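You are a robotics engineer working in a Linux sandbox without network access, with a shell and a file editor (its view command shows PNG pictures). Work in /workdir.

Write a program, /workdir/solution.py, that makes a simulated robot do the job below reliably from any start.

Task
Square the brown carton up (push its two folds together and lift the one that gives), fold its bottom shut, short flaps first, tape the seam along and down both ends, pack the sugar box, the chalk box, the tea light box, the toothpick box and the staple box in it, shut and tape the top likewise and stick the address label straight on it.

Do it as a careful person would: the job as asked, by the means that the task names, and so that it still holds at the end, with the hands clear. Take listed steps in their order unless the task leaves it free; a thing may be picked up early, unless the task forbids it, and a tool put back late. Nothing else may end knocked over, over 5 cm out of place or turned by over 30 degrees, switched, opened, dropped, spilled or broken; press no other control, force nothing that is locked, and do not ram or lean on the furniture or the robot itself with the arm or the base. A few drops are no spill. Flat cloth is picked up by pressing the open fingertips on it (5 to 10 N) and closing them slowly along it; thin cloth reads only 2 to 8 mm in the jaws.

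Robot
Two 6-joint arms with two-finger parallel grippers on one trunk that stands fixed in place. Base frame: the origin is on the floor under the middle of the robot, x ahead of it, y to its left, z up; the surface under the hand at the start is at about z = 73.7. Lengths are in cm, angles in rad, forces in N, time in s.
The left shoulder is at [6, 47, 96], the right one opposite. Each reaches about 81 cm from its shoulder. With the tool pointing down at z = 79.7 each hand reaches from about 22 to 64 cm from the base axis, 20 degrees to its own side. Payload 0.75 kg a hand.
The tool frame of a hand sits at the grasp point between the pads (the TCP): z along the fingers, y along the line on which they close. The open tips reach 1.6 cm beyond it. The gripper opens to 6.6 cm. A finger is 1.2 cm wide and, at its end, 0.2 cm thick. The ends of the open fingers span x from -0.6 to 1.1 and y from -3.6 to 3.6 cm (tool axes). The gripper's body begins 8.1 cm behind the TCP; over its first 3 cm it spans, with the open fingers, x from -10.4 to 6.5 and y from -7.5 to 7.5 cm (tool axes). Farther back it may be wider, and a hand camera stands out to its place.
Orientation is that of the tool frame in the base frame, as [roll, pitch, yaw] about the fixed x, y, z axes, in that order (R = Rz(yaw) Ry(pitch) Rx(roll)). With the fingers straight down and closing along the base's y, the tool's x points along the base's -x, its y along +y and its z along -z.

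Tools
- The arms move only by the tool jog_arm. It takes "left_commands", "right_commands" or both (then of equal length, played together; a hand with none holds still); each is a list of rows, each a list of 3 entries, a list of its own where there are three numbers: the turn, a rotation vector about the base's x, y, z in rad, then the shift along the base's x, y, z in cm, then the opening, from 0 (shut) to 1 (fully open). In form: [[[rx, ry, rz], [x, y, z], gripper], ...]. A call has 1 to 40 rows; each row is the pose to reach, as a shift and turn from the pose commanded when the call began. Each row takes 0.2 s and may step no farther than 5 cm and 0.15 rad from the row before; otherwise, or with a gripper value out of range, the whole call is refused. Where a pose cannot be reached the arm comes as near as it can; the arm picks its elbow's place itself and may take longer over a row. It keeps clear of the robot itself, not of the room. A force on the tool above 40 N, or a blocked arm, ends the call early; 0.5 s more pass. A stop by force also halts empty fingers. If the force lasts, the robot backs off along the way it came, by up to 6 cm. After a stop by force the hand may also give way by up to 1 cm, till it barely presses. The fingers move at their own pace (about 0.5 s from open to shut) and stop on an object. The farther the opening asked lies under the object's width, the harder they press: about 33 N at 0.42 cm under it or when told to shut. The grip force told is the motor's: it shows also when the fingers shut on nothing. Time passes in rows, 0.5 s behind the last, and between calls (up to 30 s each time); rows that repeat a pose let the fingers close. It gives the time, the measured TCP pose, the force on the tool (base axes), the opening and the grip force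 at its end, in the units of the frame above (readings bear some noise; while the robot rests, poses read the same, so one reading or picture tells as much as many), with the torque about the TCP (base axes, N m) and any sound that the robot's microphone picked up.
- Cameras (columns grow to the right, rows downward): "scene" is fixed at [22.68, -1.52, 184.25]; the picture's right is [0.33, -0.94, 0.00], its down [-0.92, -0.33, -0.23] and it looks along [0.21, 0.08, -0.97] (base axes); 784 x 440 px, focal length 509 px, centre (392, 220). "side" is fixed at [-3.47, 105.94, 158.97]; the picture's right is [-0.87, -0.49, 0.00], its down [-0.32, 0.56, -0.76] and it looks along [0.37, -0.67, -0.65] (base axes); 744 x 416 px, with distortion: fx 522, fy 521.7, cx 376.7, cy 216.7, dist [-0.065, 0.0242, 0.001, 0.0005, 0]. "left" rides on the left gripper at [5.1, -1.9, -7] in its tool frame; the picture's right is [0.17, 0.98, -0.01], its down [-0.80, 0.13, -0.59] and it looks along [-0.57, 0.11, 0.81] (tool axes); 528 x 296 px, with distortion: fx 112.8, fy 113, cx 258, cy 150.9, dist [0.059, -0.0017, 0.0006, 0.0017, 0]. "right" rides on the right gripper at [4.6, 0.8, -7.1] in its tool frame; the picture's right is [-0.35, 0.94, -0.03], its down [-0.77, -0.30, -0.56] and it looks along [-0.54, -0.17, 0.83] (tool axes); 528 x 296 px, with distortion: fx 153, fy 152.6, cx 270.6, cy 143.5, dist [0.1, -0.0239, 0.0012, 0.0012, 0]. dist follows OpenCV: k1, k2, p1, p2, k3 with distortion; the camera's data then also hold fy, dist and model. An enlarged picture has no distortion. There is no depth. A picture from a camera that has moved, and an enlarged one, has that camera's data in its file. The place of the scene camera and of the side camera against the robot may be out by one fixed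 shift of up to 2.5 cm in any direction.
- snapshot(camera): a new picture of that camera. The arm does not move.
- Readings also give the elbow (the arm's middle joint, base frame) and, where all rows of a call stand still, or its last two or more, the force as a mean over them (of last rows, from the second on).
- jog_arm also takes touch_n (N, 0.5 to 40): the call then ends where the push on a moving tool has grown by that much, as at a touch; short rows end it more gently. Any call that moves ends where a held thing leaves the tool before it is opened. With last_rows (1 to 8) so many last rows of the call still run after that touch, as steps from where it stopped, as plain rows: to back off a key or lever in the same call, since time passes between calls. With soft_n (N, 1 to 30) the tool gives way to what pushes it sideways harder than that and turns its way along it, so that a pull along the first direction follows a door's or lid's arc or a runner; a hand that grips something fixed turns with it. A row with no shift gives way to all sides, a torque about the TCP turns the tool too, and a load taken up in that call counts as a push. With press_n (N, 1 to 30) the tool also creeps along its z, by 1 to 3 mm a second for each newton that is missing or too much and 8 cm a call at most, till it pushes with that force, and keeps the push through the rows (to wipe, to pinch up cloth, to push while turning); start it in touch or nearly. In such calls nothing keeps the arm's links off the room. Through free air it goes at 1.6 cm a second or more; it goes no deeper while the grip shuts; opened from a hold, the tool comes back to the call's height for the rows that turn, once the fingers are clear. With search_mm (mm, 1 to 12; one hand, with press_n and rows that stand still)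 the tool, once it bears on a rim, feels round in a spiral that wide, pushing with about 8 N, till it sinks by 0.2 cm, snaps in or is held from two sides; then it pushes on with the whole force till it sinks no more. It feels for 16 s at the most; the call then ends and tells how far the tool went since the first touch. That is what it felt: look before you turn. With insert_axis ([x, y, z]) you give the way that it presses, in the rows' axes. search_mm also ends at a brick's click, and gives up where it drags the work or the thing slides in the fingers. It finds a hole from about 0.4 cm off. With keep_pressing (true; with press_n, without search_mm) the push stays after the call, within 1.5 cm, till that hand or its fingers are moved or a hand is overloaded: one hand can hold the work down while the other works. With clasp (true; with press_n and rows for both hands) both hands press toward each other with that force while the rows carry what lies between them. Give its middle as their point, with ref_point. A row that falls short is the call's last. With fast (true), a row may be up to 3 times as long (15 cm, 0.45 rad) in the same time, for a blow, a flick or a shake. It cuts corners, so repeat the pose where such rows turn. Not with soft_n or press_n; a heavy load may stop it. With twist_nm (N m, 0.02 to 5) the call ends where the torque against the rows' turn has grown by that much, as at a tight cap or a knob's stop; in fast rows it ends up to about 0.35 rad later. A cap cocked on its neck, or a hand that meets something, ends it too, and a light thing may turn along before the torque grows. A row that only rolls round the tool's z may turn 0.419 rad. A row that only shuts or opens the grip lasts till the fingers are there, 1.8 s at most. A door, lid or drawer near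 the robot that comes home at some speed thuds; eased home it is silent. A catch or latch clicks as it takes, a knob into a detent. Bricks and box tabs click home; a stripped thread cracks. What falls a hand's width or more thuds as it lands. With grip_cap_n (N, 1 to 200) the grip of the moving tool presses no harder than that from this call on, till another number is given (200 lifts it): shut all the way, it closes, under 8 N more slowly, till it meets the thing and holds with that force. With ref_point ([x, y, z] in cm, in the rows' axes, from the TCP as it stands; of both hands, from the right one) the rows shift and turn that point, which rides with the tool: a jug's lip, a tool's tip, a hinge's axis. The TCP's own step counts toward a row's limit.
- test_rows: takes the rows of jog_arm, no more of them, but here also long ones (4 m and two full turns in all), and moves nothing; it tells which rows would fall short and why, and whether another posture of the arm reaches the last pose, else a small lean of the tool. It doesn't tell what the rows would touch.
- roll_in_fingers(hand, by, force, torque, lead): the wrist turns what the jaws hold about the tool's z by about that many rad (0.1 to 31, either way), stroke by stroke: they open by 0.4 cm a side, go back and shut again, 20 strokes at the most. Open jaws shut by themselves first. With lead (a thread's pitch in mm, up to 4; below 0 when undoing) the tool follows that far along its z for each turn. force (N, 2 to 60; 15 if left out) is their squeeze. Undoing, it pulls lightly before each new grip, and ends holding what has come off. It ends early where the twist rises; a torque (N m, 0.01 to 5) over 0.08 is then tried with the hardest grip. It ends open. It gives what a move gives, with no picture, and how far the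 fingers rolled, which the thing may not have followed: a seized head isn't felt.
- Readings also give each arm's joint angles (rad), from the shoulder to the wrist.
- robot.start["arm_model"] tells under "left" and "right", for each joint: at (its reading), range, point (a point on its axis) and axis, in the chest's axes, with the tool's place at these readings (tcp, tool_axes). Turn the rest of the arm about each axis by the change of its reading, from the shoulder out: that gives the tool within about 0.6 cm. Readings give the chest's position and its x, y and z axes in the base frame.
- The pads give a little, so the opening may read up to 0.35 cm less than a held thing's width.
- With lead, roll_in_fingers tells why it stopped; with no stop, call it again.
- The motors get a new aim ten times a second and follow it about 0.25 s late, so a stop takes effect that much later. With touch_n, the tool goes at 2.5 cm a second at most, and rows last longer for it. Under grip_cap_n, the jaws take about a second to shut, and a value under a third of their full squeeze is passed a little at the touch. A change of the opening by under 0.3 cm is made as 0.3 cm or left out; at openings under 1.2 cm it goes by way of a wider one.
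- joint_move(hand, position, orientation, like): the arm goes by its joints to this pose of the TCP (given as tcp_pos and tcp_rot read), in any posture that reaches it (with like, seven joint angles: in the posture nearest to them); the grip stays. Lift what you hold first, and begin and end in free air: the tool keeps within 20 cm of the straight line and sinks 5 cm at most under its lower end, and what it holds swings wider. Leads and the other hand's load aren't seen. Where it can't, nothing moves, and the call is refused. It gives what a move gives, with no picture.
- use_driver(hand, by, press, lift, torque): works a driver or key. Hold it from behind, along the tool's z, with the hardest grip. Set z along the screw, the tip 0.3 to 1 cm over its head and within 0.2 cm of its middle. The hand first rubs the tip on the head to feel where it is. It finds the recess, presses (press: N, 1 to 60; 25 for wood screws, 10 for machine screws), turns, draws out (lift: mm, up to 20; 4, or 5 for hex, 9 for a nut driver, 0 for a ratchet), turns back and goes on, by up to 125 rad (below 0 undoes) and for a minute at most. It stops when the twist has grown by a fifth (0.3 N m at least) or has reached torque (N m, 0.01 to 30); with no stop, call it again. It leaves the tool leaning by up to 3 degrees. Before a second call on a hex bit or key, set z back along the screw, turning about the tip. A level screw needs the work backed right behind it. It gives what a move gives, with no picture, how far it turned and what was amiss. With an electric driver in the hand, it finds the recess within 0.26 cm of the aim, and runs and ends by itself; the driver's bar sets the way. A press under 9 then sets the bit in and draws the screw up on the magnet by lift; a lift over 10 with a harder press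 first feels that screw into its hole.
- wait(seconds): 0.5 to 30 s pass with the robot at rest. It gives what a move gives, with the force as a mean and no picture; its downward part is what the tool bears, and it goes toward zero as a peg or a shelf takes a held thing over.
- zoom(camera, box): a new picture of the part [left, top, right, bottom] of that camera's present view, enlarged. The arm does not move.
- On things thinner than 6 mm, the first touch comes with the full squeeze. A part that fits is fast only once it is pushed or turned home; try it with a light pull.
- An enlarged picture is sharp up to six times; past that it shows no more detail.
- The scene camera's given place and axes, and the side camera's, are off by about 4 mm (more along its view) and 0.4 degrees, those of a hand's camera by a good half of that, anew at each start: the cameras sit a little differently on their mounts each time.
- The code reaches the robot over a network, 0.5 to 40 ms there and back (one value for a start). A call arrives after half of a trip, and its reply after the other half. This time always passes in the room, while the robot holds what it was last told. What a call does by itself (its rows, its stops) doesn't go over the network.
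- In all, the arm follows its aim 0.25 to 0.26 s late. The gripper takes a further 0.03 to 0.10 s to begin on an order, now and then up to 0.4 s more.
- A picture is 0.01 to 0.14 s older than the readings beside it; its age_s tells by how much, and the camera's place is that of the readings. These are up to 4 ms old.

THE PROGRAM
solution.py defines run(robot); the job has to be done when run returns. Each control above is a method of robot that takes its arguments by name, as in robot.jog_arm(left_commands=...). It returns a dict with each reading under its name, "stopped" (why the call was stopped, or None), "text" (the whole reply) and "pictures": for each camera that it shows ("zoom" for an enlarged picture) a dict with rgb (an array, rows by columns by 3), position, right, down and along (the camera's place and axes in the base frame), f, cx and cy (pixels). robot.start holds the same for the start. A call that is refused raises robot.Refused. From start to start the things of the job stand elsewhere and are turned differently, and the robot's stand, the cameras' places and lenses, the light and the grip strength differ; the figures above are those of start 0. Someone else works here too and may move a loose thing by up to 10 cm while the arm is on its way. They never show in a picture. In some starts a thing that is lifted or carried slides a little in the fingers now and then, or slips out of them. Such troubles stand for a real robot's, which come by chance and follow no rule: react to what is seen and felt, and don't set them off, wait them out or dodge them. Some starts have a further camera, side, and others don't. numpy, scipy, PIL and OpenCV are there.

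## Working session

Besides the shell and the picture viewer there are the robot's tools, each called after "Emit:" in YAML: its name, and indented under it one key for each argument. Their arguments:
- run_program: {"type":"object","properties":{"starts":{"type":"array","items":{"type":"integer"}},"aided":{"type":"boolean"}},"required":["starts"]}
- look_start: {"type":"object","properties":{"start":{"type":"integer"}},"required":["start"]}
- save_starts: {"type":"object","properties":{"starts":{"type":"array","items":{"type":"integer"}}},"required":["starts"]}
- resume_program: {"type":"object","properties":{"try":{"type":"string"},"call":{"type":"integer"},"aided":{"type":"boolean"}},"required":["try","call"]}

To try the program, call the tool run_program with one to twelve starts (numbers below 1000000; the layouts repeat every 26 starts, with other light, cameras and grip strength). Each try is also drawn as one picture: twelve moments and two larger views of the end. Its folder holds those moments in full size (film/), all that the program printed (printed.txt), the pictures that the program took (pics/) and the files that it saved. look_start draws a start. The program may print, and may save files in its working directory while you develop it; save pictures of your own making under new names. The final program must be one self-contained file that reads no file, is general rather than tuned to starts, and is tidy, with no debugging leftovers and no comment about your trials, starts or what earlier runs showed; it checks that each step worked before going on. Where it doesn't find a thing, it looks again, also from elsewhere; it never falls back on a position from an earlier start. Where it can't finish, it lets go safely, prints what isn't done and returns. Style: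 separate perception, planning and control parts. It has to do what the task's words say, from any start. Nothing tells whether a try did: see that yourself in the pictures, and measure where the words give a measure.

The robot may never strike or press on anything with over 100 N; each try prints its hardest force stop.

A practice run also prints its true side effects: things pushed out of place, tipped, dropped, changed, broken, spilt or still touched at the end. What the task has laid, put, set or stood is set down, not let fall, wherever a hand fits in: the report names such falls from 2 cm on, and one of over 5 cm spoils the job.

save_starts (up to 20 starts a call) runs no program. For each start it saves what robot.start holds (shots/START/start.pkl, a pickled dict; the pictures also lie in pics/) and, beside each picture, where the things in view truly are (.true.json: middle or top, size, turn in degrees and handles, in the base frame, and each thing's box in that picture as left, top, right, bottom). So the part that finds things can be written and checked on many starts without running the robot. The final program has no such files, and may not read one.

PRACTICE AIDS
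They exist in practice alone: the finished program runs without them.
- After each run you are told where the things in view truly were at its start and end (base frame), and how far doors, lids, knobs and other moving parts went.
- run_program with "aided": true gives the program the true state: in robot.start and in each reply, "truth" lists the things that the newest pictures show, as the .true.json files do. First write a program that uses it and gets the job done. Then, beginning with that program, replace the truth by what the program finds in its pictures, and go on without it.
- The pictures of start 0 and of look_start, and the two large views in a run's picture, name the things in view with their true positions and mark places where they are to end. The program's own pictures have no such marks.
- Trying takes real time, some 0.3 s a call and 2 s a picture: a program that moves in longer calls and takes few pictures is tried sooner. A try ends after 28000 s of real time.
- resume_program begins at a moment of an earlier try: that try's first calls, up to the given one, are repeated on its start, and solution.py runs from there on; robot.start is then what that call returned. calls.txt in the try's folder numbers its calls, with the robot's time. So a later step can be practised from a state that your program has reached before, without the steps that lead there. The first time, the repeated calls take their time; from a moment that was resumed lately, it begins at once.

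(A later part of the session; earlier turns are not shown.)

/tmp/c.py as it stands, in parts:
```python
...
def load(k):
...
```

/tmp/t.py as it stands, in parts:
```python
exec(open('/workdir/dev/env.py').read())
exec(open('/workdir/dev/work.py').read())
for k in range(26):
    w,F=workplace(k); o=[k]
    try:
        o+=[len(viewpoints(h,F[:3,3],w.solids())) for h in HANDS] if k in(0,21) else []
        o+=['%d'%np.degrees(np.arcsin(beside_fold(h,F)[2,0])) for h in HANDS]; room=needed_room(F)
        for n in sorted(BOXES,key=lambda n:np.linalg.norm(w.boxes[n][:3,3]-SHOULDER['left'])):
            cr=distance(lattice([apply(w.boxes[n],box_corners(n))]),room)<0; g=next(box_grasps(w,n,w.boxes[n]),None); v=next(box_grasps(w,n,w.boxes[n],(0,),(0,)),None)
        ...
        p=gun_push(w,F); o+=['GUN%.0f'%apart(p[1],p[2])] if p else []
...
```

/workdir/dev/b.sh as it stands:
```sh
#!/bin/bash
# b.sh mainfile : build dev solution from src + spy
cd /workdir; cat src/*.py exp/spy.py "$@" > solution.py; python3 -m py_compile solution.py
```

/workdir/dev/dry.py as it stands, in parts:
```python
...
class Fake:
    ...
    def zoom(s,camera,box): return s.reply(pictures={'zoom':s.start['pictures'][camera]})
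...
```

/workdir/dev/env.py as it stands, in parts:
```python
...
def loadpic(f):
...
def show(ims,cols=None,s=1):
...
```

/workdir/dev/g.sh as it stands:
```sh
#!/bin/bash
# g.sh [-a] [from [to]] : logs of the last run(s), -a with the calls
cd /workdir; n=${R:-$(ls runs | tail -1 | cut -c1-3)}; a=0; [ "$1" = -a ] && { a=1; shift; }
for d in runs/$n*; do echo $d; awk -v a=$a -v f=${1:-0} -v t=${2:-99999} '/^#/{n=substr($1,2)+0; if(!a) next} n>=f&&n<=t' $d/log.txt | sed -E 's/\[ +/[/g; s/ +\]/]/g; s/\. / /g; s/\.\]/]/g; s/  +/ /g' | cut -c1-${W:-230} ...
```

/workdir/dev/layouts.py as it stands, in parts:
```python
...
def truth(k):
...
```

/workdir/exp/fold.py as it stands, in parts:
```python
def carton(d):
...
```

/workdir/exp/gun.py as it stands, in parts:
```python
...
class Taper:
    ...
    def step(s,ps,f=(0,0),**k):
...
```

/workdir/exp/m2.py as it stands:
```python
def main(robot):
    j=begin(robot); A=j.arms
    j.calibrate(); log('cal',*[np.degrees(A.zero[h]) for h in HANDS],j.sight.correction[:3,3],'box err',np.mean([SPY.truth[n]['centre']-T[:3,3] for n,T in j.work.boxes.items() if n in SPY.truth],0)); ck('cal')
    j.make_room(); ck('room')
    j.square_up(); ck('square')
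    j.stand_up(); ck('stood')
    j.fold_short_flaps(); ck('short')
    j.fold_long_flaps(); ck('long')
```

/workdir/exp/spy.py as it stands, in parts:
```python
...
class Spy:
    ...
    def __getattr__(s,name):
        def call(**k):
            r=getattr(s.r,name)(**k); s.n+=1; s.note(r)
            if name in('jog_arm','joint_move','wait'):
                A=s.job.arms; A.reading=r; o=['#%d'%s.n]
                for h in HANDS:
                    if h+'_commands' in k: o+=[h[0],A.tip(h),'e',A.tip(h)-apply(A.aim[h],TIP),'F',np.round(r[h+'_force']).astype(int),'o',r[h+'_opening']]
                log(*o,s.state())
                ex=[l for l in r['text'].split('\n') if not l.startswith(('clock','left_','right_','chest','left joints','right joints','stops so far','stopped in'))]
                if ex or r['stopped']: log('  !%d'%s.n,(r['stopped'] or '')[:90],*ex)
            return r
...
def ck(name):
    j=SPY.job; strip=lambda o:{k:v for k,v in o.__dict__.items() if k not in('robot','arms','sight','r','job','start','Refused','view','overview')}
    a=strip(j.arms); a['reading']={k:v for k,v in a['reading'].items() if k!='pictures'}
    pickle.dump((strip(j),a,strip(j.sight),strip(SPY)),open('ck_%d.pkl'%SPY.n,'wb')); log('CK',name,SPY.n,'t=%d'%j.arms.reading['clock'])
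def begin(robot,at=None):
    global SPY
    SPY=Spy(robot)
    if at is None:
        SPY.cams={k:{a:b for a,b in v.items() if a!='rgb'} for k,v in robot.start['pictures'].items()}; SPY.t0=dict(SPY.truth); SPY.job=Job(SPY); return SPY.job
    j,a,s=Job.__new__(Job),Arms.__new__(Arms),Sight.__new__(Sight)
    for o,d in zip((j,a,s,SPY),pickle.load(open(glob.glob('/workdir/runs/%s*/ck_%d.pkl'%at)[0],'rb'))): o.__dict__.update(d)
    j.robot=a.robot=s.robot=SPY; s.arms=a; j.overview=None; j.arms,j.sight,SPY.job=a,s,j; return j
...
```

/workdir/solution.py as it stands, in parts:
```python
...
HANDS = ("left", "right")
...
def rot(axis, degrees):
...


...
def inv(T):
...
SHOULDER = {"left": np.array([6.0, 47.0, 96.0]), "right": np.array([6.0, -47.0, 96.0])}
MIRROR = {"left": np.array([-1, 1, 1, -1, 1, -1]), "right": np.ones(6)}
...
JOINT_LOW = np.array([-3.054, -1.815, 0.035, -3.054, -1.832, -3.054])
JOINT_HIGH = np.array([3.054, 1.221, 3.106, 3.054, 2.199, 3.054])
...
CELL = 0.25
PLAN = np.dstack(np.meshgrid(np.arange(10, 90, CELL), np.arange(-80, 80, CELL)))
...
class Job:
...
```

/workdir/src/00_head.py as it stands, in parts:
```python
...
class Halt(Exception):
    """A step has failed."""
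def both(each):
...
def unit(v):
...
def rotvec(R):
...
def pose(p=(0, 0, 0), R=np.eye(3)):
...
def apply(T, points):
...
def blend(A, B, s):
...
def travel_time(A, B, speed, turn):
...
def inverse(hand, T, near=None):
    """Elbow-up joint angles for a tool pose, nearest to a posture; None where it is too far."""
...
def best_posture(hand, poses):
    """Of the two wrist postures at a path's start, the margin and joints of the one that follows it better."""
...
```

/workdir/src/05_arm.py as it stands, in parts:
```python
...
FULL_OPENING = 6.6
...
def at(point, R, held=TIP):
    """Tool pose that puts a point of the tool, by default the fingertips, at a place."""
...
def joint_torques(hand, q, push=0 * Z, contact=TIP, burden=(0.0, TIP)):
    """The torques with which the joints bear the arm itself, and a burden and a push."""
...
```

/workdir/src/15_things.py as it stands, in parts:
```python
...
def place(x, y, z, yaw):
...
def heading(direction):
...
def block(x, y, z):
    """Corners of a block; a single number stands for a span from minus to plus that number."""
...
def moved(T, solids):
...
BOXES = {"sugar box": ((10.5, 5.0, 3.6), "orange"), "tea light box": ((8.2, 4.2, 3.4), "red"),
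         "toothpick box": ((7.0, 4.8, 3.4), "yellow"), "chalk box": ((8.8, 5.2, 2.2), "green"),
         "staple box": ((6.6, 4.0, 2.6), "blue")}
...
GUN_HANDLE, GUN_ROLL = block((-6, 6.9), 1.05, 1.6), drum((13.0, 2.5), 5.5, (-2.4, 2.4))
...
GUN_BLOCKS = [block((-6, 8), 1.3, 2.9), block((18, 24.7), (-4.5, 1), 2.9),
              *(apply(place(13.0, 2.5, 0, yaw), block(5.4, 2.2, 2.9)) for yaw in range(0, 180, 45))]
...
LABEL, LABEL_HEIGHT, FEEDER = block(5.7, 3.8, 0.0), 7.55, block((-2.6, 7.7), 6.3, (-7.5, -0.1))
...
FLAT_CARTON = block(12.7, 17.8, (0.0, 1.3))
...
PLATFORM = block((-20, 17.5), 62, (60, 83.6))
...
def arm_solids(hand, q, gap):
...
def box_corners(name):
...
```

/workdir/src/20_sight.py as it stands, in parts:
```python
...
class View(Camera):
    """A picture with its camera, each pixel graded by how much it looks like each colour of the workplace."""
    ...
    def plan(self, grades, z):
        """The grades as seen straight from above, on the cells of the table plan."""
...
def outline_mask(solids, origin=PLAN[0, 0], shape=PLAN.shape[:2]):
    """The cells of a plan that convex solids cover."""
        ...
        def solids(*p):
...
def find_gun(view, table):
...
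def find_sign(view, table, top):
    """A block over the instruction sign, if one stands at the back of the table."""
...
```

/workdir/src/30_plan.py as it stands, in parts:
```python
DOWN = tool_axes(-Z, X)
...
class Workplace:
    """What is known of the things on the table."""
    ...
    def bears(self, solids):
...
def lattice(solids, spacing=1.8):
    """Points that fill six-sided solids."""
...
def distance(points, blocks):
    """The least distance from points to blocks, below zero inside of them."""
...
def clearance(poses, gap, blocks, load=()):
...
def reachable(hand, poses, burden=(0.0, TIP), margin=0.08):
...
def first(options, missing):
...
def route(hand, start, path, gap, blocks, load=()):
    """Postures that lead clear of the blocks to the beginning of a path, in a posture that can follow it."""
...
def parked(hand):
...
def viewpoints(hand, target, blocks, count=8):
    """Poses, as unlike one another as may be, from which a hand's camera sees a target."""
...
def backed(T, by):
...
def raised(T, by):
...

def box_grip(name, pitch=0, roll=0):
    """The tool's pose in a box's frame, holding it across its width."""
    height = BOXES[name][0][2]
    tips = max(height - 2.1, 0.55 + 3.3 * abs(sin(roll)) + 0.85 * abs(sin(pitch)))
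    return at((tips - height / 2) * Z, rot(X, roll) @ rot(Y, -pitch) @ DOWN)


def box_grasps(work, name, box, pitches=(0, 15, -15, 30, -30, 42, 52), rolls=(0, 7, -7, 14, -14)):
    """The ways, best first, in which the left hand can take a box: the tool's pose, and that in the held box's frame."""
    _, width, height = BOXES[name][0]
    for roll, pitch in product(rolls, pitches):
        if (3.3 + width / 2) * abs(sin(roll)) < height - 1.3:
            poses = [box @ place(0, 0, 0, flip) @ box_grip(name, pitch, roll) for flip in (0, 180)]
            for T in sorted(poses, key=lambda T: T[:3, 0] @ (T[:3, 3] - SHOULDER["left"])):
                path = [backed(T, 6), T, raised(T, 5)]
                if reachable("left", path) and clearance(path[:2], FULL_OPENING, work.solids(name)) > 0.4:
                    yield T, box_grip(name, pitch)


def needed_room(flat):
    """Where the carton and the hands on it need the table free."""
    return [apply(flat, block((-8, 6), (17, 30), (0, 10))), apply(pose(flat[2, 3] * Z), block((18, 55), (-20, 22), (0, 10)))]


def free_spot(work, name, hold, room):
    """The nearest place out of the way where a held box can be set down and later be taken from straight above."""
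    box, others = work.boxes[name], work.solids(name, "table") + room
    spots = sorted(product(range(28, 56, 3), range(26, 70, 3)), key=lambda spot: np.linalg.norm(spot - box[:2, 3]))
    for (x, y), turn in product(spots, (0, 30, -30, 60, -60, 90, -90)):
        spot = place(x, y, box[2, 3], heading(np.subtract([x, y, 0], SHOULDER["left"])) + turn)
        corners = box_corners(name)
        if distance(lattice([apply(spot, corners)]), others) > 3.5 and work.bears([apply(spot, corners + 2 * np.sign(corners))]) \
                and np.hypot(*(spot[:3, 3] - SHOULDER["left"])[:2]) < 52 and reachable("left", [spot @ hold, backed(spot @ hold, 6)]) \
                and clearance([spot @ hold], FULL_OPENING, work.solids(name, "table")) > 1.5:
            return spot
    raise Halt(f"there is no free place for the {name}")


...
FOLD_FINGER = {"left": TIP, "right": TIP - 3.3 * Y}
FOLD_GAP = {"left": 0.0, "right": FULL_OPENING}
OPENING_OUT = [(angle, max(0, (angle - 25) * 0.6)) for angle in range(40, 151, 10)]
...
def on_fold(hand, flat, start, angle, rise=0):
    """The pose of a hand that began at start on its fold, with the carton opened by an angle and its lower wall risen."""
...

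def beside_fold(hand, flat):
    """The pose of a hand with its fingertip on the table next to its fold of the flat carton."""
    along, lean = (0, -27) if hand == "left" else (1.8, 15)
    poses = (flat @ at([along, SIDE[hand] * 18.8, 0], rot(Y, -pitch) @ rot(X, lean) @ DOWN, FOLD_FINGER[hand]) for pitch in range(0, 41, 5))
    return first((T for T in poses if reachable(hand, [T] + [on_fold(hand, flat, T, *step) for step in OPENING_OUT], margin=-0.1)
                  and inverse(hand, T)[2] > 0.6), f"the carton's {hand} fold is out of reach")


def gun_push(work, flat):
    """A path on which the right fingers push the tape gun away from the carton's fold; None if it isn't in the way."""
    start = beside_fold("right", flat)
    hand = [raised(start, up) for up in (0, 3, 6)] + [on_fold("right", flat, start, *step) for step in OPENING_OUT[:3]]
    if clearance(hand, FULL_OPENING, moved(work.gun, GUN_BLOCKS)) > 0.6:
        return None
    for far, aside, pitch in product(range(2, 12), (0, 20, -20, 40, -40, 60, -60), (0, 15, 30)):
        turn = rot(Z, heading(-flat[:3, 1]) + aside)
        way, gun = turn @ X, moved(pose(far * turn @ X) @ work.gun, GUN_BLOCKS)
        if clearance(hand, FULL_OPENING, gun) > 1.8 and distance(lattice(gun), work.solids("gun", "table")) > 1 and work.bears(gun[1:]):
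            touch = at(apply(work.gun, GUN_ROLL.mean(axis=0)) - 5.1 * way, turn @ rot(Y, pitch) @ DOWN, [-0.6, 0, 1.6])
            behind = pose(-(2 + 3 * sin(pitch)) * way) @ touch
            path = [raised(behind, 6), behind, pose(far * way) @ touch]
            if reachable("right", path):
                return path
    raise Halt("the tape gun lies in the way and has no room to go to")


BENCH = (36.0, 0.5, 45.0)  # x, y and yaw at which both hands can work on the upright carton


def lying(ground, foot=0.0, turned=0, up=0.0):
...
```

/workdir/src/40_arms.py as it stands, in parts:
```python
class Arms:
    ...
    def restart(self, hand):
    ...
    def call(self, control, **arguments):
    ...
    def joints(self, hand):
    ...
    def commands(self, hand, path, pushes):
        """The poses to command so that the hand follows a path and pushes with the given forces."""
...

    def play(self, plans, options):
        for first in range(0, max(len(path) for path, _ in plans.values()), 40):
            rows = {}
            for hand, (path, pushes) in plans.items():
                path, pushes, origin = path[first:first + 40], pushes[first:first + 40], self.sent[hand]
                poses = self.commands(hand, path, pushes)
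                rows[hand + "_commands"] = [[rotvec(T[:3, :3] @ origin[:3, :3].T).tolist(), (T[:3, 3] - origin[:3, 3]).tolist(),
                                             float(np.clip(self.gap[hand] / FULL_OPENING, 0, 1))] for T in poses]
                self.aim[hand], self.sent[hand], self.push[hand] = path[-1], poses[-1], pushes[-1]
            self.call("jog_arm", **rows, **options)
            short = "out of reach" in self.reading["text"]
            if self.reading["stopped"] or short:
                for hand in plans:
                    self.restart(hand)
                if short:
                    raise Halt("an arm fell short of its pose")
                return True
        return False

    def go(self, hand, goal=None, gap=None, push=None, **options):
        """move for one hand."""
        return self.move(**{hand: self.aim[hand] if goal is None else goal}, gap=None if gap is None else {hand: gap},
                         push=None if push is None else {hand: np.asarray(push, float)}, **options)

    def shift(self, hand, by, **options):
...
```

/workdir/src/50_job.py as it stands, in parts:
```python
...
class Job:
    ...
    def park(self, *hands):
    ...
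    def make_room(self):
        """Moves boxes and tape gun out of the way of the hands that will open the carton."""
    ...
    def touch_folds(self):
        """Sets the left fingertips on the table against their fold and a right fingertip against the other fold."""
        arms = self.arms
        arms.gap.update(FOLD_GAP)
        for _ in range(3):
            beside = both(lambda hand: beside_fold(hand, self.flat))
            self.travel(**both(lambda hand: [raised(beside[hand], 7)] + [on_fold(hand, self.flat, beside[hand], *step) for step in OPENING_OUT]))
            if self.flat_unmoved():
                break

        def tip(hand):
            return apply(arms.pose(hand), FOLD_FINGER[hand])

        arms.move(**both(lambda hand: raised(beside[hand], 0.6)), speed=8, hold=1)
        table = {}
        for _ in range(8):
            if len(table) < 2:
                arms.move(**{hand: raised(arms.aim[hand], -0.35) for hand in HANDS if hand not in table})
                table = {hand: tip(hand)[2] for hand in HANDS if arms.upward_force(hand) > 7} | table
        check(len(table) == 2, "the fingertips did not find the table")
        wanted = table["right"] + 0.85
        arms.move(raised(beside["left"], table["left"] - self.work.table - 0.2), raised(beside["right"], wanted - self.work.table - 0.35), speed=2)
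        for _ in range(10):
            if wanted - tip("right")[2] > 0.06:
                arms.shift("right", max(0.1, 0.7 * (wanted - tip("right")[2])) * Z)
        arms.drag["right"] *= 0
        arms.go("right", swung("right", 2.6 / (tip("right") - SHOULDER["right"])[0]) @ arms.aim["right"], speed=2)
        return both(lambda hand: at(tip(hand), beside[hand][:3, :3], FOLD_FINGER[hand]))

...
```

```bash
cd /workdir && cat > dev/work.py <<'E'
def workplace(k):
    f='/tmp/wp%d.pkl'%k
    if os.path.exists(f): d,F=pickle.load(open(f,'rb')); w=Workplace(); w.__dict__.update(d); return w,F
    t=truth(k); i=t['brown carton inside']; F=place(*apply(place(*i['top'],i['yaw']),[7.5,4.45,-7.75]),i['yaw']+90); w=Workplace(); w.table=z=F[2,3]
    w.boxes={n:place(*t[n]['centre'],t[n]['yaw']) for n in BOXES}; w.carton=[apply(F,FLAT_CARTON)]
    w.label=place(*t['address label']['centre'],t['address label']['yaw']+90); w.feeder=[apply(w.label,FEEDER)]
    v=View(loadpic(glob.glob('/workdir/shots/%d/pics/*scene.png'%k)[0]))
    w.top=outline_mask([PLAN[(cv2.morphologyEx((v.plan(v.colour['table']*(v.light>.85),z)>.5).astype('u1'),cv2.MORPH_OPEN,np.ones((15,15)))>0)&(PLAN[...,0]>21)]]); w.sign=find_sign(v,z,w.top>outline_mask([apply(T,box_corners(n)*1.8) for n,T in w.boxes.items()]))
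    g=t.get('red tape gun'); w.gun=place(*g['handles'][0],g['yaw']) if g else find_gun(v,z)
    if w.gun is None: print('(no gun %d)'%k); w.gun=F@place(-5,-33,2.9,0)
    pickle.dump((w.__dict__,F),open(f,'wb')); return w,F
E
cat > dev/dry2.py <<'E'
"""dry2.py 'j.step();...' k... : runs job steps on a fake robot"""
exec(open('/workdir/dev/env.py').read()); exec(open('/workdir/dev/work.py').read())
import traceback,types
class Fake:
    Refused=Exception
    def __init__(s):
        s.T=both(parked); s.q=both(lambda h:inverse(h,s.T[h])); s.g=both(lambda h:6.6); s.n=0; s.t=0; s.warn={}; s.start=s.read()
    def read(s):
        r=dict(text='',stopped=None,clock=s.t)
        for h in HANDS: r.update({h+'_tcp_pos':s.T[h][:3,3],h+'_tcp_rot':Rotation.from_matrix(s.T[h][:3,:3]).as_euler('xyz'),h+'_joint angles':np.insert(s.q[h]*MIRROR[h],2,0),h+'_opening':s.g[h],h+'_force':[0,0,30]})
        return r
    def wait(s,seconds): s.t+=seconds; return s.read()
    def jog_arm(s,**k):
        s.n+=1; who=[f.name for f in traceback.extract_stack() if '50_' in f.filename and f.name not in('travel','<lambda>','<genexpr>')][-1:]
        for h in HANDS:
            O=s.T[h]
            for r,p,g in k.get(h+'_commands',[]):
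                T=pose(O[:3,3]+p,Rotation.from_rotvec(r).as_matrix()@O[:3,:3]); assert travel_time(s.T[h],T,5,8.59)<=1,'row too long'
                q=inverse(h,T,s.q[h]); m=np.minimum(q-JOINT_LOW,JOINT_HIGH-q)
                if m.min()<0.02: s.warn[(*who,h[0],'j%d'%m.argmin())]=round(m.min(),2)
                if np.abs(q-s.q[h]).max()>0.5: s.warn[(*who,h[0],'jump')]=1
                c=distance(lattice(arm_solids(h,q,6.6*g)[:-2],3),[PLATFORM]+j.work.sign+j.work.feeder)
                if c<0.8: s.warn[(*who,h[0],'hit')]=min(round(c,1),s.warn.get((*who,h[0],'hit'),9))
                s.T[h],s.q[h],s.g[h]=T,q,g*6.6
        s.t+=0.5+0.2*max(len(k.get(h+'_commands',[])) for h in HANDS); return s.read()
class NoSight:
    def __init__(s,*a): pass
    def __getattr__(s,n): return lambda *a,**k:s
Sight=NoSight; check=lambda *a:None
fit_carton=lambda v,g,shape,sp:(g,[0]*len(sp)); fit_arm=lambda *a:(np.zeros(6),pose(),pose()); find_box=lambda v,n,*a:j.work.boxes[n]
Job.flat_unmoved=lambda s:True; Job.holds_box=lambda *a:True; Job.survey=lambda s:s.park()
_r,_g=raking,gun_push
def raking(w,n): p=_r(w,n); w.boxes[n]=p[2]@inv(p[1])@w.boxes[n]; return p
def gun_push(w,F):
    p=_g(w,F)
    if p: d=p[2][:3,3]-p[1][:3,3]; w.gun=pose(d-2*unit(d))@w.gun
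    return p
if os.path.exists('/workdir/dev/dry_more.py'): exec(open('/workdir/dev/dry_more.py').read())
for k in map(int,sys.argv[2:]):
    r=Fake(); j=Job(r); j.work,j.flat=workplace(k); j.gun_home=j.work.gun
    try: exec(sys.argv[1])
    except Exception: print('FAIL',[(f.name,f.lineno) for f in traceback.extract_tb(sys.exc_info()[2])][2:8],traceback.format_exc().strip().split("\n")[-1])
    print(k,r.n,'calls %ds'%r.t,*['%s=%s'%('/'.join(a),b) for a,b in r.warn.items()])
E
python3 /tmp/t.py; echo; python3 dev/dry2.py 'j.calibrate();j.make_room();j.square_up();j.stand_up();j.fold_short_flaps();j.fold_long_flaps()' 3 8 18 21
```

```text
0 8 8 0 0 st:rake20 ch:rake20 su*:0 | 1 0 0 to*:0 there is no free place for the chalk box | 2 0 0 to*:0 su*:16 ch:rake34 GUN6 | 3 0 -10 ch*:0 the tape gun lies in the way and has no room to go to | 4 0 0 te*:0 st*:0 su:15 there is no free place for the chalk box | 5 0 0 su*:0 ch:29 st:rake24 | 6 0 0 to*:0 st*:0 there is no free place for the sugar box | 7 0 0 st*:0 to:rake24 su:29 GUN8 | 8 0 0 su*:0 te*:0 to:rake29 ch:29 | (no gun 9)
9 0 0 st*:0 te*:0 su:29 | 10 0 -5 su*:0 te*:0 to:14 st:rake39 | 11 0 0 ch*:rake20 st:rake20 te:51 GUN5 | 12 0 0 te:29 ch:29 the tape gun lies in the way and has no room to go to | 13 0 0 st:20 to*:0 te:15 the tape gun lies in the way and has no room to go to | 14 0 0 st*:0 te*:0 su:29 GUN6 | 15 0 0 te*:0 st*:0 ch*:0 | 16 0 0 ch*:0 te*:rake20 su:rake45 | 17 0 0 ch*:0 there is no free place for the sugar box | 18 0 0 to*:0 there is no free place for the sugar box | 19 0 0 to:rake20 st*:rake24 GUN6 | 20 0 0 to*:0 ch*:0 st*:0 | 21 8 8 -19 0 st*:7 su*:0 there is no free place for the toothpick box | 22 0 0 st:rake34 te:15 ch:29 GUN9 | 23 0 0 te*:0 st*:0 | (no gun 24)
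24 0 0 te*:0 ch:15 to:29 | 25 0 0 su*:0 te*:0 GUN8 | 
FAIL [('make_room', 160), ('gun_push', 35), ('gun_push', 219)] Halt: the tape gun lies in the way and has no room to go to
3 28 calls 113s
8 93 calls 290s grip_flaps/l/hit=0.6
FAIL [('make_room', 157), ('set_box_aside', 139), ('free_spot', 162)] Halt: there is no free place for the sugar box
18 35 calls 119s
FAIL [('make_room', 157), ('set_box_aside', 139), ('free_spot', 162)] Halt: there is no free place for the toothpick box
21 46 calls 145s
```

```bash
cd /workdir && cat > /tmp/u.py <<'E'
exec(open('/workdir/dev/env.py').read())
exec(open('/workdir/dev/work.py').read())
def plot(w,extra=()):
    im=np.dstack([w.top*60+150]*3).astype('u1')
    for s in w.solids('table')+list(extra): cv2.polylines(im,[cv2.convexHull(np.round((s[:,:2]-PLAN[0,0])/CELL).astype(np.int32))],True,(0,0,0),2)
    cv2.circle(im,(int(-4/CELL),int(127/CELL)),int(52/CELL),(255,0,0),2)
    return np.ascontiguousarray(im.transpose(1,0,2)[::-1,::-1])
show([plot(workplace(k)[0],needed_room(workplace(k)[1])) for k in (0,11,16,18,21,12)],3,0.62)
for k,n in ((0,'staple box'),(0,'chalk box'),(11,'chalk box'),(16,'tea light box')):
    w,F=workplace(k); B=w.boxes[n]
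    print(k,n,[(p,f,round(best_posture('left',[T])[0],2),round(float(abs(sum(joint_torques('left',inverse('left',T)))[1])),1),round(clearance([T],6.6,w.solids(n)),1)) for p in (0,15) for f in (0,180) for T in [B@place(0,0,0,f)@box_grip(n,p)] if inverse('left',T) is not None])
E
python3 /tmp/u.py | sed 's/np.float64//g'
```

```text
0 staple box [(0, 0, (0.35), 4.8, (0.4)), (0, 180, (0.35), 4.7, (0.4)), (15, 0, (0.38), 4.7, (0.4)), (15, 180, (0.51), 4.9, (0.4))]
0 chalk box [(0, 0, (0.37), 4.9, (0.4)), (0, 180, (0.38), 5.1, (0.4)), (15, 0, (0.27), 5.5, (0.4)), (15, 180, (0.14), 4.5, (0.4))]
11 chalk box [(0, 0, (0.57), 7.8, (0.4)), (0, 180, (0.5), 7.6, (0.4)), (15, 0, (0.44), 7.2, (0.4)), (15, 180, (0.37), 8.2, (0.4))]
16 tea light box [(0, 0, (0.63), 7.0, (-0.1)), (0, 180, (0.66), 7.3, (-0.1)), (15, 0, (0.46), 7.7, (-0.4)), (15, 180, (0.45), 6.7, (-0.4))]
```

View /workdir/view/a.png

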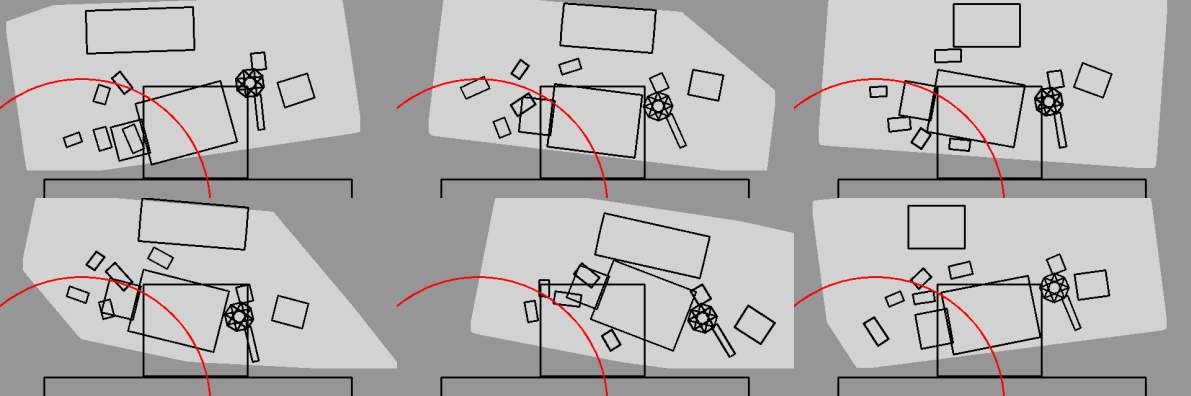

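```bash
cd /workdir && sed -i 's/-7.75\]/-7.85]/' dev/work.py && rm /tmp/wp*.pkl && python3 - <<'E'
s=open('src/30_plan.py').read()
s=s.replace("def box_grip(name, pitch=0, roll=0):","def box_grip(name, depth, pitch=0, roll=0):").replace("height - 2.1, 0.55","height - depth, 0.55")
s=s.replace("for roll, pitch in product(rolls, pitches):","for roll, pitch, depth in product(rolls, pitches, (2.1, 1.4)):").replace("box_grip(name, pitch, roll)","box_grip(name, depth, pitch, roll)").replace("box_grip(name, pitch)","box_grip(name, depth, pitch)").replace("work.solids(name)) > 0.4","work.solids(name)) > 0.3")
s=s.replace("block((-8, 6), (17, 30), (0, 10))","block((-6, 5), (17, 29), (0, 10))").replace("block((18, 55), (-20, 22), (0, 10))","block((18, 55), (-20, 17), (0, 10))")
a=s.index('    box, others = work.boxes[name], work.solids(name, "table") + room'); b=s.index('def raking')
s=s[:a]+'''    box, corners, others = work.boxes[name], box_corners(name), work.solids(name, "table")
    spots = sorted(product(range(27, 60, 2), range(21, 70, 2)), key=lambda spot: np.linalg.norm(spot - box[:2, 3]))
    points = lattice([corners])
    for reach, (x, y), turn in product((52, 60), spots, (0, 30, -30, 60, -60, 90, -90)):
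        outward = np.array([x, y]) - SHOULDER["left"][:2]
        spot = place(x, y, box[2, 3], heading(outward) + turn)
        if np.linalg.norm(outward) < reach and np.hypot(x - BENCH[0], y - BENCH[1]) > 24 \\
                and distance(apply(spot, points), room) > 1 and distance(apply(spot, points), others) > 3 \\
                and work.bears([apply(spot, corners + 1.5 * np.sign(corners))]) \\
                and reachable("left", [spot @ hold, backed(spot @ hold, 6)]) and clearance([spot @ hold], FULL_OPENING, others) > 1:
            return spot
    raise Halt(f"there is no free place for the {name}")


'''+s[b:]
a=s.index('def beside_fold'); b=s.index('            touch = at(apply(work.gun')
s=s[:a]+'''def beside_fold(hand, flat):
    """The pose of a hand with its fingertip on the table next to the middle of its fold of the flat carton."""
    lean = -27 if hand == "left" else 15
    poses = (flat @ at(SIDE[hand] * 18.8 * Y, rot(Y, -pitch) @ rot(X, lean) @ DOWN, FOLD_FINGER[hand]) for pitch in range(0, 41, 5))
    return first((T for T in poses if reachable(hand, [T] + [on_fold(hand, flat, T, *step) for step in OPENING_OUT], margin=-0.1)
                  and inverse(hand, T)[2] > 0.6), f"the carton's {hand} fold is out of reach")


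def clear_of_gun(start, flat, gun, room=0.5):
    """The right hand's start, shifted along its fold so that it keeps clear of the tape gun; None if it can't."""
    for along in (0, -2, 2, -3.8, 3.8):
        T = pose(along * flat[:3, 0]) @ start
        path = [raised(T, up) for up in (0, 3, 6)] + [on_fold("right", flat, T, *step) for step in OPENING_OUT]
        if clearance(path, FULL_OPENING, moved(gun, GUN_BLOCKS)) > room:
            return T
    return None


def gun_push(work, flat):
    """A path on which the right fingers push the tape gun away from the carton's fold; None if it isn't in the way."""
    start = beside_fold("right", flat)
    if clear_of_gun(start, flat, work.gun) is not None:
        return None
    for far, aside, pitch in product(range(2, 12), (0, 20, -20, 40, -40, 60, -60), (0, 15, 30)):
        turn = rot(Z, heading(-flat[:3, 1]) + aside)
        way, goal = turn @ X, pose(far * turn @ X) @ work.gun
        if distance(lattice(moved(goal, GUN_BLOCKS)), work.solids("gun", "table")) > 0.8 and work.bears([apply(goal, GUN_ROLL)]) \\
                and clear_of_gun(start, flat, goal, 1.3) is not None:
'''+s[b:]
open('src/30_plan.py','w').write(s)
s=open('src/50_job.py').read()
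s=s.replace('''            beside = both(lambda hand: beside_fold(hand, self.flat))
''','''            self.make_room()
            beside = both(lambda hand: beside_fold(hand, self.flat))
            beside["right"] = clear_of_gun(beside["right"], self.flat, self.work.gun)
            arms.gap.update(FOLD_GAP)
''').replace('''        arms.gap.update(FOLD_GAP)
        for _ in range(3):''','''        for _ in range(3):''')
open('src/50_job.py','w').write(s)
E
python3 /tmp/t.py; echo; python3 dev/dry2.py 'j.calibrate();j.make_room();j.square_up();j.stand_up();j.fold_short_flaps();j.fold_long_flaps()' 3 18 21
```

```text
0 8 8 0 0 su*:0 | 1 0 0 to*:0 ch:15 | 2 0 0 to*:0 ch:rake34 GUN6 | 3 0 -5 ch*:0 GUN5 | 4 0 0 te*:0 st*:0 ch:16 | 5 0 0 su*:0 st:32 | 6 0 0 to*:0 su:29 | 7 0 0 st*:0 to:14 su:29 GUN8 | 8 0 0 su*:0 to:rake29 ch:29 | (no gun 9)
9 0 0 st*:0 te*:0 su:29 | 10 0 0 su*:0 te*:0 to:14 st:rake39 | 11 0 0 ch*:0 te:42 | 12 0 0 te:15 ch:29 | 13 0 0 st:16 to*:0 te:15 GUN4 | 14 0 0 te*:0 su:29 GUN4 | 15 0 0 st*:0 | 16 0 0 te*:0 su:rake45 | 17 0 0 su:15 | 18 0 0 to*:0 su*:0 ch:rake39 GUN4 | 19 0 0 to:14 st*:0 GUN5 | 20 0 0 to*:0 | 21 8 8 -19 0 su*:0 to*:7 ch*:rake55 GUN5 | 22 0 0 te:15 ch:29 GUN8 | 23 0 0 st*:0 | (no gun 24)
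24 0 0 te*:0 ch:15 to:29 | 25 0 0 su*:0 te*:0 | 
3 86 calls 284s square_up/l/jump=1
FAIL [('make_room', 157), ('set_box_aside', 145), ('go', 120), ('move', 97), ('play', 108), ('call', 20)] AssertionError: row too long
18 39 calls 125s
FAIL [('make_room', 157), ('set_box_aside', 145), ('go', 120), ('move', 97), ('play', 108), ('call', 20)] AssertionError: row too long
21 29 calls 105s
```

```bash
cd /workdir && sed -n 145p src/50_job.py; python3 - <<'E'
s=open('src/30_plan.py').read()
s=s.replace("for pitch in range(0, 41, 5))","for pitch in sorted(range(-20, 41, 5), key=abs))").replace("for step in OPENING_OUT], margin=-0.1)","for step in OPENING_OUT])")
open('src/30_plan.py','w').write(s)
E
sed -i "s/<=1,'row too long'/<=1,('row too long',s.q[h],inverse(h,T,s.q[h]))/" dev/dry2.py; python3 dev/dry2.py 'j.make_room();j.square_up();j.stand_up()' 3 18; sed -i 's/^for k in range(26):/for k in range(26):/' /tmp/t.py; python3 /tmp/t.py | tr '|' '\n' | awk '$2!=0||$3!=0{printf "%s:%s,%s ",$1,$2,$3}'
```

```text
        arms.go("left", backed(spot @ hold, 6), grip_cap_n=200)
3 37 calls 100s
FAIL [('make_room', 157), ('set_box_aside', 145), ('go', 120), ('move', 97), ('play', 108), ('call', 20)] AssertionError: ('row too long', array([ 0.19,  0.82,  1.26, -0.  ,  1.05,  0.52]), array([ 0.19,  0.74,  1.24, -0.  ,  1.12,  0.52]))
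18 19 calls 29s
0:8,8 3:5,-10 21:8,8 23:5,0 :, 
```

```bash
cd /workdir && python3 - <<'E'
s=open('src/40_arms.py').read()
a=s.index('    def play('); b=s.index('    def go(')
s=s[:a]+'''    def play(self, plans, options):
        """Sends each hand's path and pushes in as few calls as may be."""
        rows = [{hand: self.sent[hand] for hand in plans}]
        for poses in zip(*(self.commands(hand, *plan) for hand, plan in plans.items())):
            ends = {hand: (rows[-1][hand], T) for hand, T in zip(plans, poses)}
            parts = int(max(travel_time(A, B, 4.8, 8.3) for A, B in ends.values())) + 1
            rows += [{hand: blend(A, B, (part + 1) / parts) for hand, (A, B) in ends.items()} for part in range(parts)]
        for hand, (path, pushes) in plans.items():
            self.aim[hand], self.sent[hand], self.push[hand] = path[-1], rows[-1][hand], pushes[-1]
        for done in range(0, len(rows) - 1, 40):
            origin, *batch = rows[done:done + 41]
            self.call("jog_arm", **options, **{
                hand + "_commands": [[rotvec(row[hand] @ inv(origin[hand])).tolist(), (row[hand] - origin[hand])[:3, 3].tolist(),
                                      float(np.clip(self.gap[hand] / FULL_OPENING, 0, 1))] for row in batch] for hand in plans})
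            short = "out of reach" in self.reading["text"]
            if self.reading["stopped"] or short:
                for hand in plans:
                    self.restart(hand)
                if short:
                    raise Halt("an arm fell short of its pose")
                return True
        return False

'''+s[b:]
open('src/40_arms.py','w').write(s)
E
python3 dev/dry2.py 'j.make_room();j.square_up();j.stand_up()' 18 21 8 && dev/b.sh exp/m2.py
```

```text
FAIL [('stand_up', 242), ('travel', 22), ('route', 84)] Halt: the right hand cannot reach [ 39. -12.  99.]
18 36 calls 86s
21 63 calls 156s set_box_aside/l/jump=1
8 33 calls 83s grip_flaps/l/hit=0.5
```

Emit:
run_program:
  starts: [18,3]
  aided: true

```text
start 18: the program ran to its end; ended at 101 s after 50 calls; force stops 0; side effects: none; picture: runs/076_start18/film.png
truly, at the start (base frame, cm): brown carton middle [46.1, 15.1, 74.1], turned -104.0 degrees; sugar box middle [58.1, 31.8, 75.7], turned 43.0 degrees; brown carton inside top [41.8, 16.2, 81.8], turned -104.0 degrees; chalk box middle [65.6, 15.1, 75.0], turned 61.0 degrees; tea light box middle [50.9, 48.5, 75.6], turned -110.0 degrees; toothpick box middle [45.1, 36.9, 75.6], turned 15.0 degrees; staple box middle [64.5, 41.4, 75.2], turned -37.0 degrees; address label middle [41.4, -36.5, 81.4], turned -104.0 degrees; brown carton back bottom flap middle [33.9, 2.7, 75.0], turned to 0.0 degrees (shut 90.0, open 0.0); brown carton back wall middle [42.5, 0.5, 75.0], turned to 178.0 degrees (shut 90.0, open 0.0); red tape gun middle [38.6, -18.1, 76.8], turned 13.0 degrees; brown carton front bottom flap middle [37.5, 17.2, 74.1], turned to 0.0 degrees (shut 90.0, open 0.0); brown carton back top flap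 middle [51.1, -1.6, 75.0], turned to 0.0 degrees (shut 90.0, open 0.0); brown carton left bottom flap middle [38.6, 20.1, 74.7], turned to 0.0 degrees (shut 90.0, open 0.0); brown carton left wall middle [46.9, 18.0, 74.7], turned to 2.0 degrees (shut 90.0, open 0.0); brown carton front top flap middle [54.8, 12.9, 74.1], turned to 0.0 degrees (shut 90.0, open 0.0)
truly, at the end (base frame, cm): brown carton middle [46.1, 15.1, 74.1], turned -104.0 degrees; sugar box middle [58.1, 31.8, 75.7], turned 43.0 degrees; brown carton inside top [41.8, 16.2, 81.8], turned -104.0 degrees; chalk box middle [65.6, 15.1, 75.0], turned 61.0 degrees; tea light box middle [50.9, 48.5, 75.6], turned -110.0 degrees; toothpick box middle [45.1, 36.9, 75.6], turned 15.0 degrees; staple box middle [64.5, 41.4, 75.2], turned -37.0 degrees; address label middle [41.4, -36.5, 81.4], turned -104.0 degrees; brown carton back bottom flap middle [33.9, 2.7, 75.0], turned to 0.0 degrees (shut 90.0, open 0.0); brown carton back wall middle [42.5, 0.5, 75.0], turned to 178.0 degrees (shut 90.0, open 0.0); brown carton right wall middle [41.8, -2.4, 74.4], turned to 2.0 degrees (shut 90.0, open 0.0); brown carton front bottom flap middle [37.5, 17.2, 74.1], turned to 0.0 degrees (shut 90.0, open 0.0); brown carton left bottom flap middle [38.6, 20.1, 74.7], turned to 0.0 degrees (shut 90.0, open 0.0); brown carton back top flap middle [51.1, -1.6, 75.0], turned to 0.0 degrees (shut 90.0, open 0.0); red tape gun middle [38.6, -18.1, 76.8], turned 13.0 degrees; brown carton left wall middle [46.9, 18.0, 74.7], turned to 2.0 degrees (shut 90.0, open 0.0)
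truly, parts that move: brown carton back bottom flap turns from 90 (shut) to 0 (open) degrees: 0 at the start, 0 to 0 on the way, 0 at the end; brown carton back wall turns from 90 (shut) to 0 (open) degrees: 178 at the start, 178 to 178 on the way, 178 at the end; brown carton front bottom flap turns from 90 (shut) to 0 (open) degrees: 0 at the start, 0 to 0 on the way, 0 at the end; brown carton back top flap turns from 90 (shut) to 0 (open) degrees: 0 at the start, 0 to 0 on the way, 0 at the end; brown carton left bottom flap turns from 90 (shut) to 0 (open) degrees: 0 at the start, 0 to 0 on the way, 0 at the end; brown carton left wall turns from 90 (shut) to 0 (open) degrees: 2 at the start, 2 to 2 on the way, 2 at the end; brown carton front top flap turns from 90 (shut) to 0 (open) degrees: 0 at the start, 0 to 0 on the way, 0 at the end; brown carton right bottom flap turns from 90 (shut) to 0 (open) degrees: -0 at the start, -0 to -0 on the way, -0 at the end

start 3: the program ran to its end; ended at 119 s after 63 calls; force stops 0; side effects: none; picture: runs/076_start3/film.png
truly, at the start (base frame, cm): brown carton middle [39.0, 9.3, 74.0], turned -56.0 degrees; sugar box middle [34.4, 45.6, 75.7], turned -15.0 degrees; brown carton inside top [35.3, 6.8, 81.7], turned -56.0 degrees; chalk box middle [34.4, 27.1, 75.0], turned -79.0 degrees; tea light box middle [50.9, 36.8, 75.6], turned -113.0 degrees; toothpick box middle [47.9, 48.5, 75.6], turned -28.0 degrees; staple box middle [62.4, 36.9, 75.2], turned -117.0 degrees; address label middle [58.9, -36.9, 81.4], turned -78.0 degrees; brown carton front bottom flap middle [31.6, 4.4, 74.0], turned to 0.0 degrees (shut 90.0, open 0.0); brown carton back bottom flap middle [40.0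, -8.1, 75.0], turned to 0.0 degrees (shut 90.0, open 0.0); brown carton left bottom flap middle [30.3, 7.1, 74.7], turned to 0.0 degrees (shut 90.0, open 0.0); brown carton back wall middle [47.4, -3.1, 75.0], turned to 178.0 degrees (shut 90.0, open 0.0); brown carton left wall middle [37.3, 11.8, 74.7], turned to 2.0 degrees (shut 90.0, open 0.0); brown carton front top flap middle [46.4, 14.3, 74.0], turned to 0.0 degrees (shut 90.0, open 0.0); brown carton back top flap middle [54.7, 1.9, 75.0], turned to 0.0 degrees (shut 90.0, open 0.0); brown carton left top flap middle [44.3, 16.6, 74.7], turned to 0.0 degrees (shut 90.0, open 0.0)
truly, at the end (base frame, cm): brown carton middle [39.0, 9.3, 74.0], turned -56.0 degrees; sugar box middle [34.4, 45.6, 75.7], turned -15.0 degrees; brown carton inside top [35.3, 6.8, 81.7], turned -56.0 degrees; chalk box middle [34.4, 27.1, 75.0], turned -79.0 degrees; tea light box middle [50.9, 36.8, 75.6], turned -113.0 degrees; toothpick box middle [47.9, 48.5, 75.6], turned -28.0 degrees; staple box middle [62.4, 36.9, 75.2], turned -117.0 degrees; address label middle [58.9, -36.9, 81.4], turned -78.0 degrees
truly, parts that move: brown carton front bottom flap turns from 90 (shut) to 0 (open) degrees: 0 at the start, 0 to 0 on the way, 0 at the end; brown carton back bottom flap turns from 90 (shut) to 0 (open) degrees: 0 at the start, 0 to 0 on the way, 0 at the end; brown carton left bottom flap turns from 90 (shut) to 0 (open) degrees: 0 at the start, 0 to 0 on the way, 0 at the end; brown carton back wall turns from 90 (shut) to 0 (open) degrees: 178 at the start, 178 to 178 on the way, 178 at the end; brown carton left wall turns from 90 (shut) to 0 (open) degrees: 2 at the start, 2 to 2 on the way, 2 at the end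; brown carton front top flap turns from 90 (shut) to 0 (open) degrees: 0 at the start, 0 to 0 on the way, 0 at the end; brown carton back top flap turns from 90 (shut) to 0 (open) degrees: 0 at the start, 0 to 0 on the way, 0 at the end; brown carton left top flap turns from 90 (shut) to 0 (open) degrees: 0 at the start, 0 to 0 on the way, 0 at the end
```

```bash
cd /workdir && dev/g.sh
```

```text
runs/076_start18
 !50 right hand out of reach, approached as far as the arm can: row 8 (row 8: the arm can't take that pose from this posture; short by 1.0 cm and 0.105 rad)
FAIL [('calibrate', 1085), ('first', 668), ('<genexpr>', 1085), ('measure_arm', 1099), ('travel', 1036), ('follow', 946), ('play', 993)] <run_path>.Halt: an arm fell short of its pose
runs/076_start3
cal [-0.6 -0.4 0 3.9 1.2 3.7] [-0.3 0.3 0.1 3 0.7 -0.8] [-0.8 -0.7 -0.9] box err [0.3 -0.8 0.1]
FAIL [('ck', 1381)] _pickle.PicklingError: Can't pickle <class '<run_path>.Workplace'>: import of module '<run_path>' failed
```

```bash
cd /workdir && python3 - <<'E'
s=open('exp/spy.py').read()
s=s.replace("'view','overview')","'view','overview','work')").replace("strip(j.sight),strip(SPY))","strip(j.sight),strip(SPY),j.work.__dict__)")
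s=s.replace("    for o,d in zip((j,a,s,SPY),","    j.work=Workplace()\n    for o,d in zip((j,a,s,SPY,j.work),")
s=s.replace("""(r['stopped'] or '')[:90],*ex)""","""(r['stopped'] or '')[:90],*ex,*([np.round(A.joints(h)-A.zero[h],2).tolist() for h in HANDS] if 'out of' in r['text'] else []))""")
s+="    robot.zoom(camera='scene',box=[0,0,40,24])\n"
open('exp/spy.py','w').write(s)
E
tail -3 runs/076_start18/calls.txt | cut -c1-200; cat > /tmp/u.py <<'E'
exec(open('/workdir/dev/env.py').read())
exec(open('/workdir/dev/work.py').read())
for f in sorted(glob.glob('runs/076_start18/p0*.pkl'))[-5:]: print(np.delete(pickle.load(open(f,'rb'))[5]['right_joint angles'],2))
w,F=workplace(18); q=inverse('right',parked('right'))
for T in viewpoints('right',F[:3,3],w.solids()): st=route('right',q,[T],6.6,w.solids()); q=st[-1]; print(len(st),q)
E
python3 /tmp/u.py
```

```text
48 98.7 s wait
49 98.7 s zoom
50 101.0 s jog_arm
[ 1.56  0.68  1.27 -1.07  1.24 -2.02]
[ 1.09  0.41  1.26 -0.34  1.05 -1.91]
[ 1.21  0.97  0.62 -0.56  1.37 -1.87]
[ 0.65  0.62  1.44  0.73  0.82 -1.37]
[ 1.25  0.11  2.19 -1.59  0.53 -0.47]
43 [ 1.1   0.43  1.27 -0.36  1.   -1.89]
10 [ 0.84  0.68  0.78  0.04  1.41 -1.48]
11 [ 0.53  0.4   1.61  0.69  0.92 -1.41]
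19 [ 1.55  0.97  0.75 -0.98  1.62 -0.68]
11 [ 1.26  0.16  2.19 -1.73  0.54 -0.32]
16 [ 1.13  0.51  1.74 -0.94  0.45  0.39]
27 [0.75 0.86 0.85 0.52 1.21 1.37]
17 [0.46 0.35 1.89 1.39 0.75 1.85]
```

```bash
cd /workdir && grep -h -o "out of reach.*" runs/*/log.txt runs/*/printed.txt | cut -c1-260 | awk 'NR%4==1' | head -5
```

```text
out of reach, approached as far as the arm can: row 9 (row 9: joint 5 at its end (1 is at the shoulder); short by 0.4 cm and 0.052 rad)']
out of reach, approached as far as the arm can: row 4 (row 4: the arm can't take that pose from this posture; short by 0.5 cm and 0.017 rad)"]
out of reach, approached as far as the arm can: row 4 (row 4: the arm can't take that pose from this posture; short by 0.5 cm and 0.017 rad)"]
out of reach, approached as far as the arm can: row 10 (row 10: joint 4 at its end (1 is at the shoulder); short by 0.2 cm and 0.052 rad)']
out of reach, approached as far as the arm can: row 8 (row 8: the arm can't take that pose from this posture; short by 1.0 cm and 0.105 rad)
```

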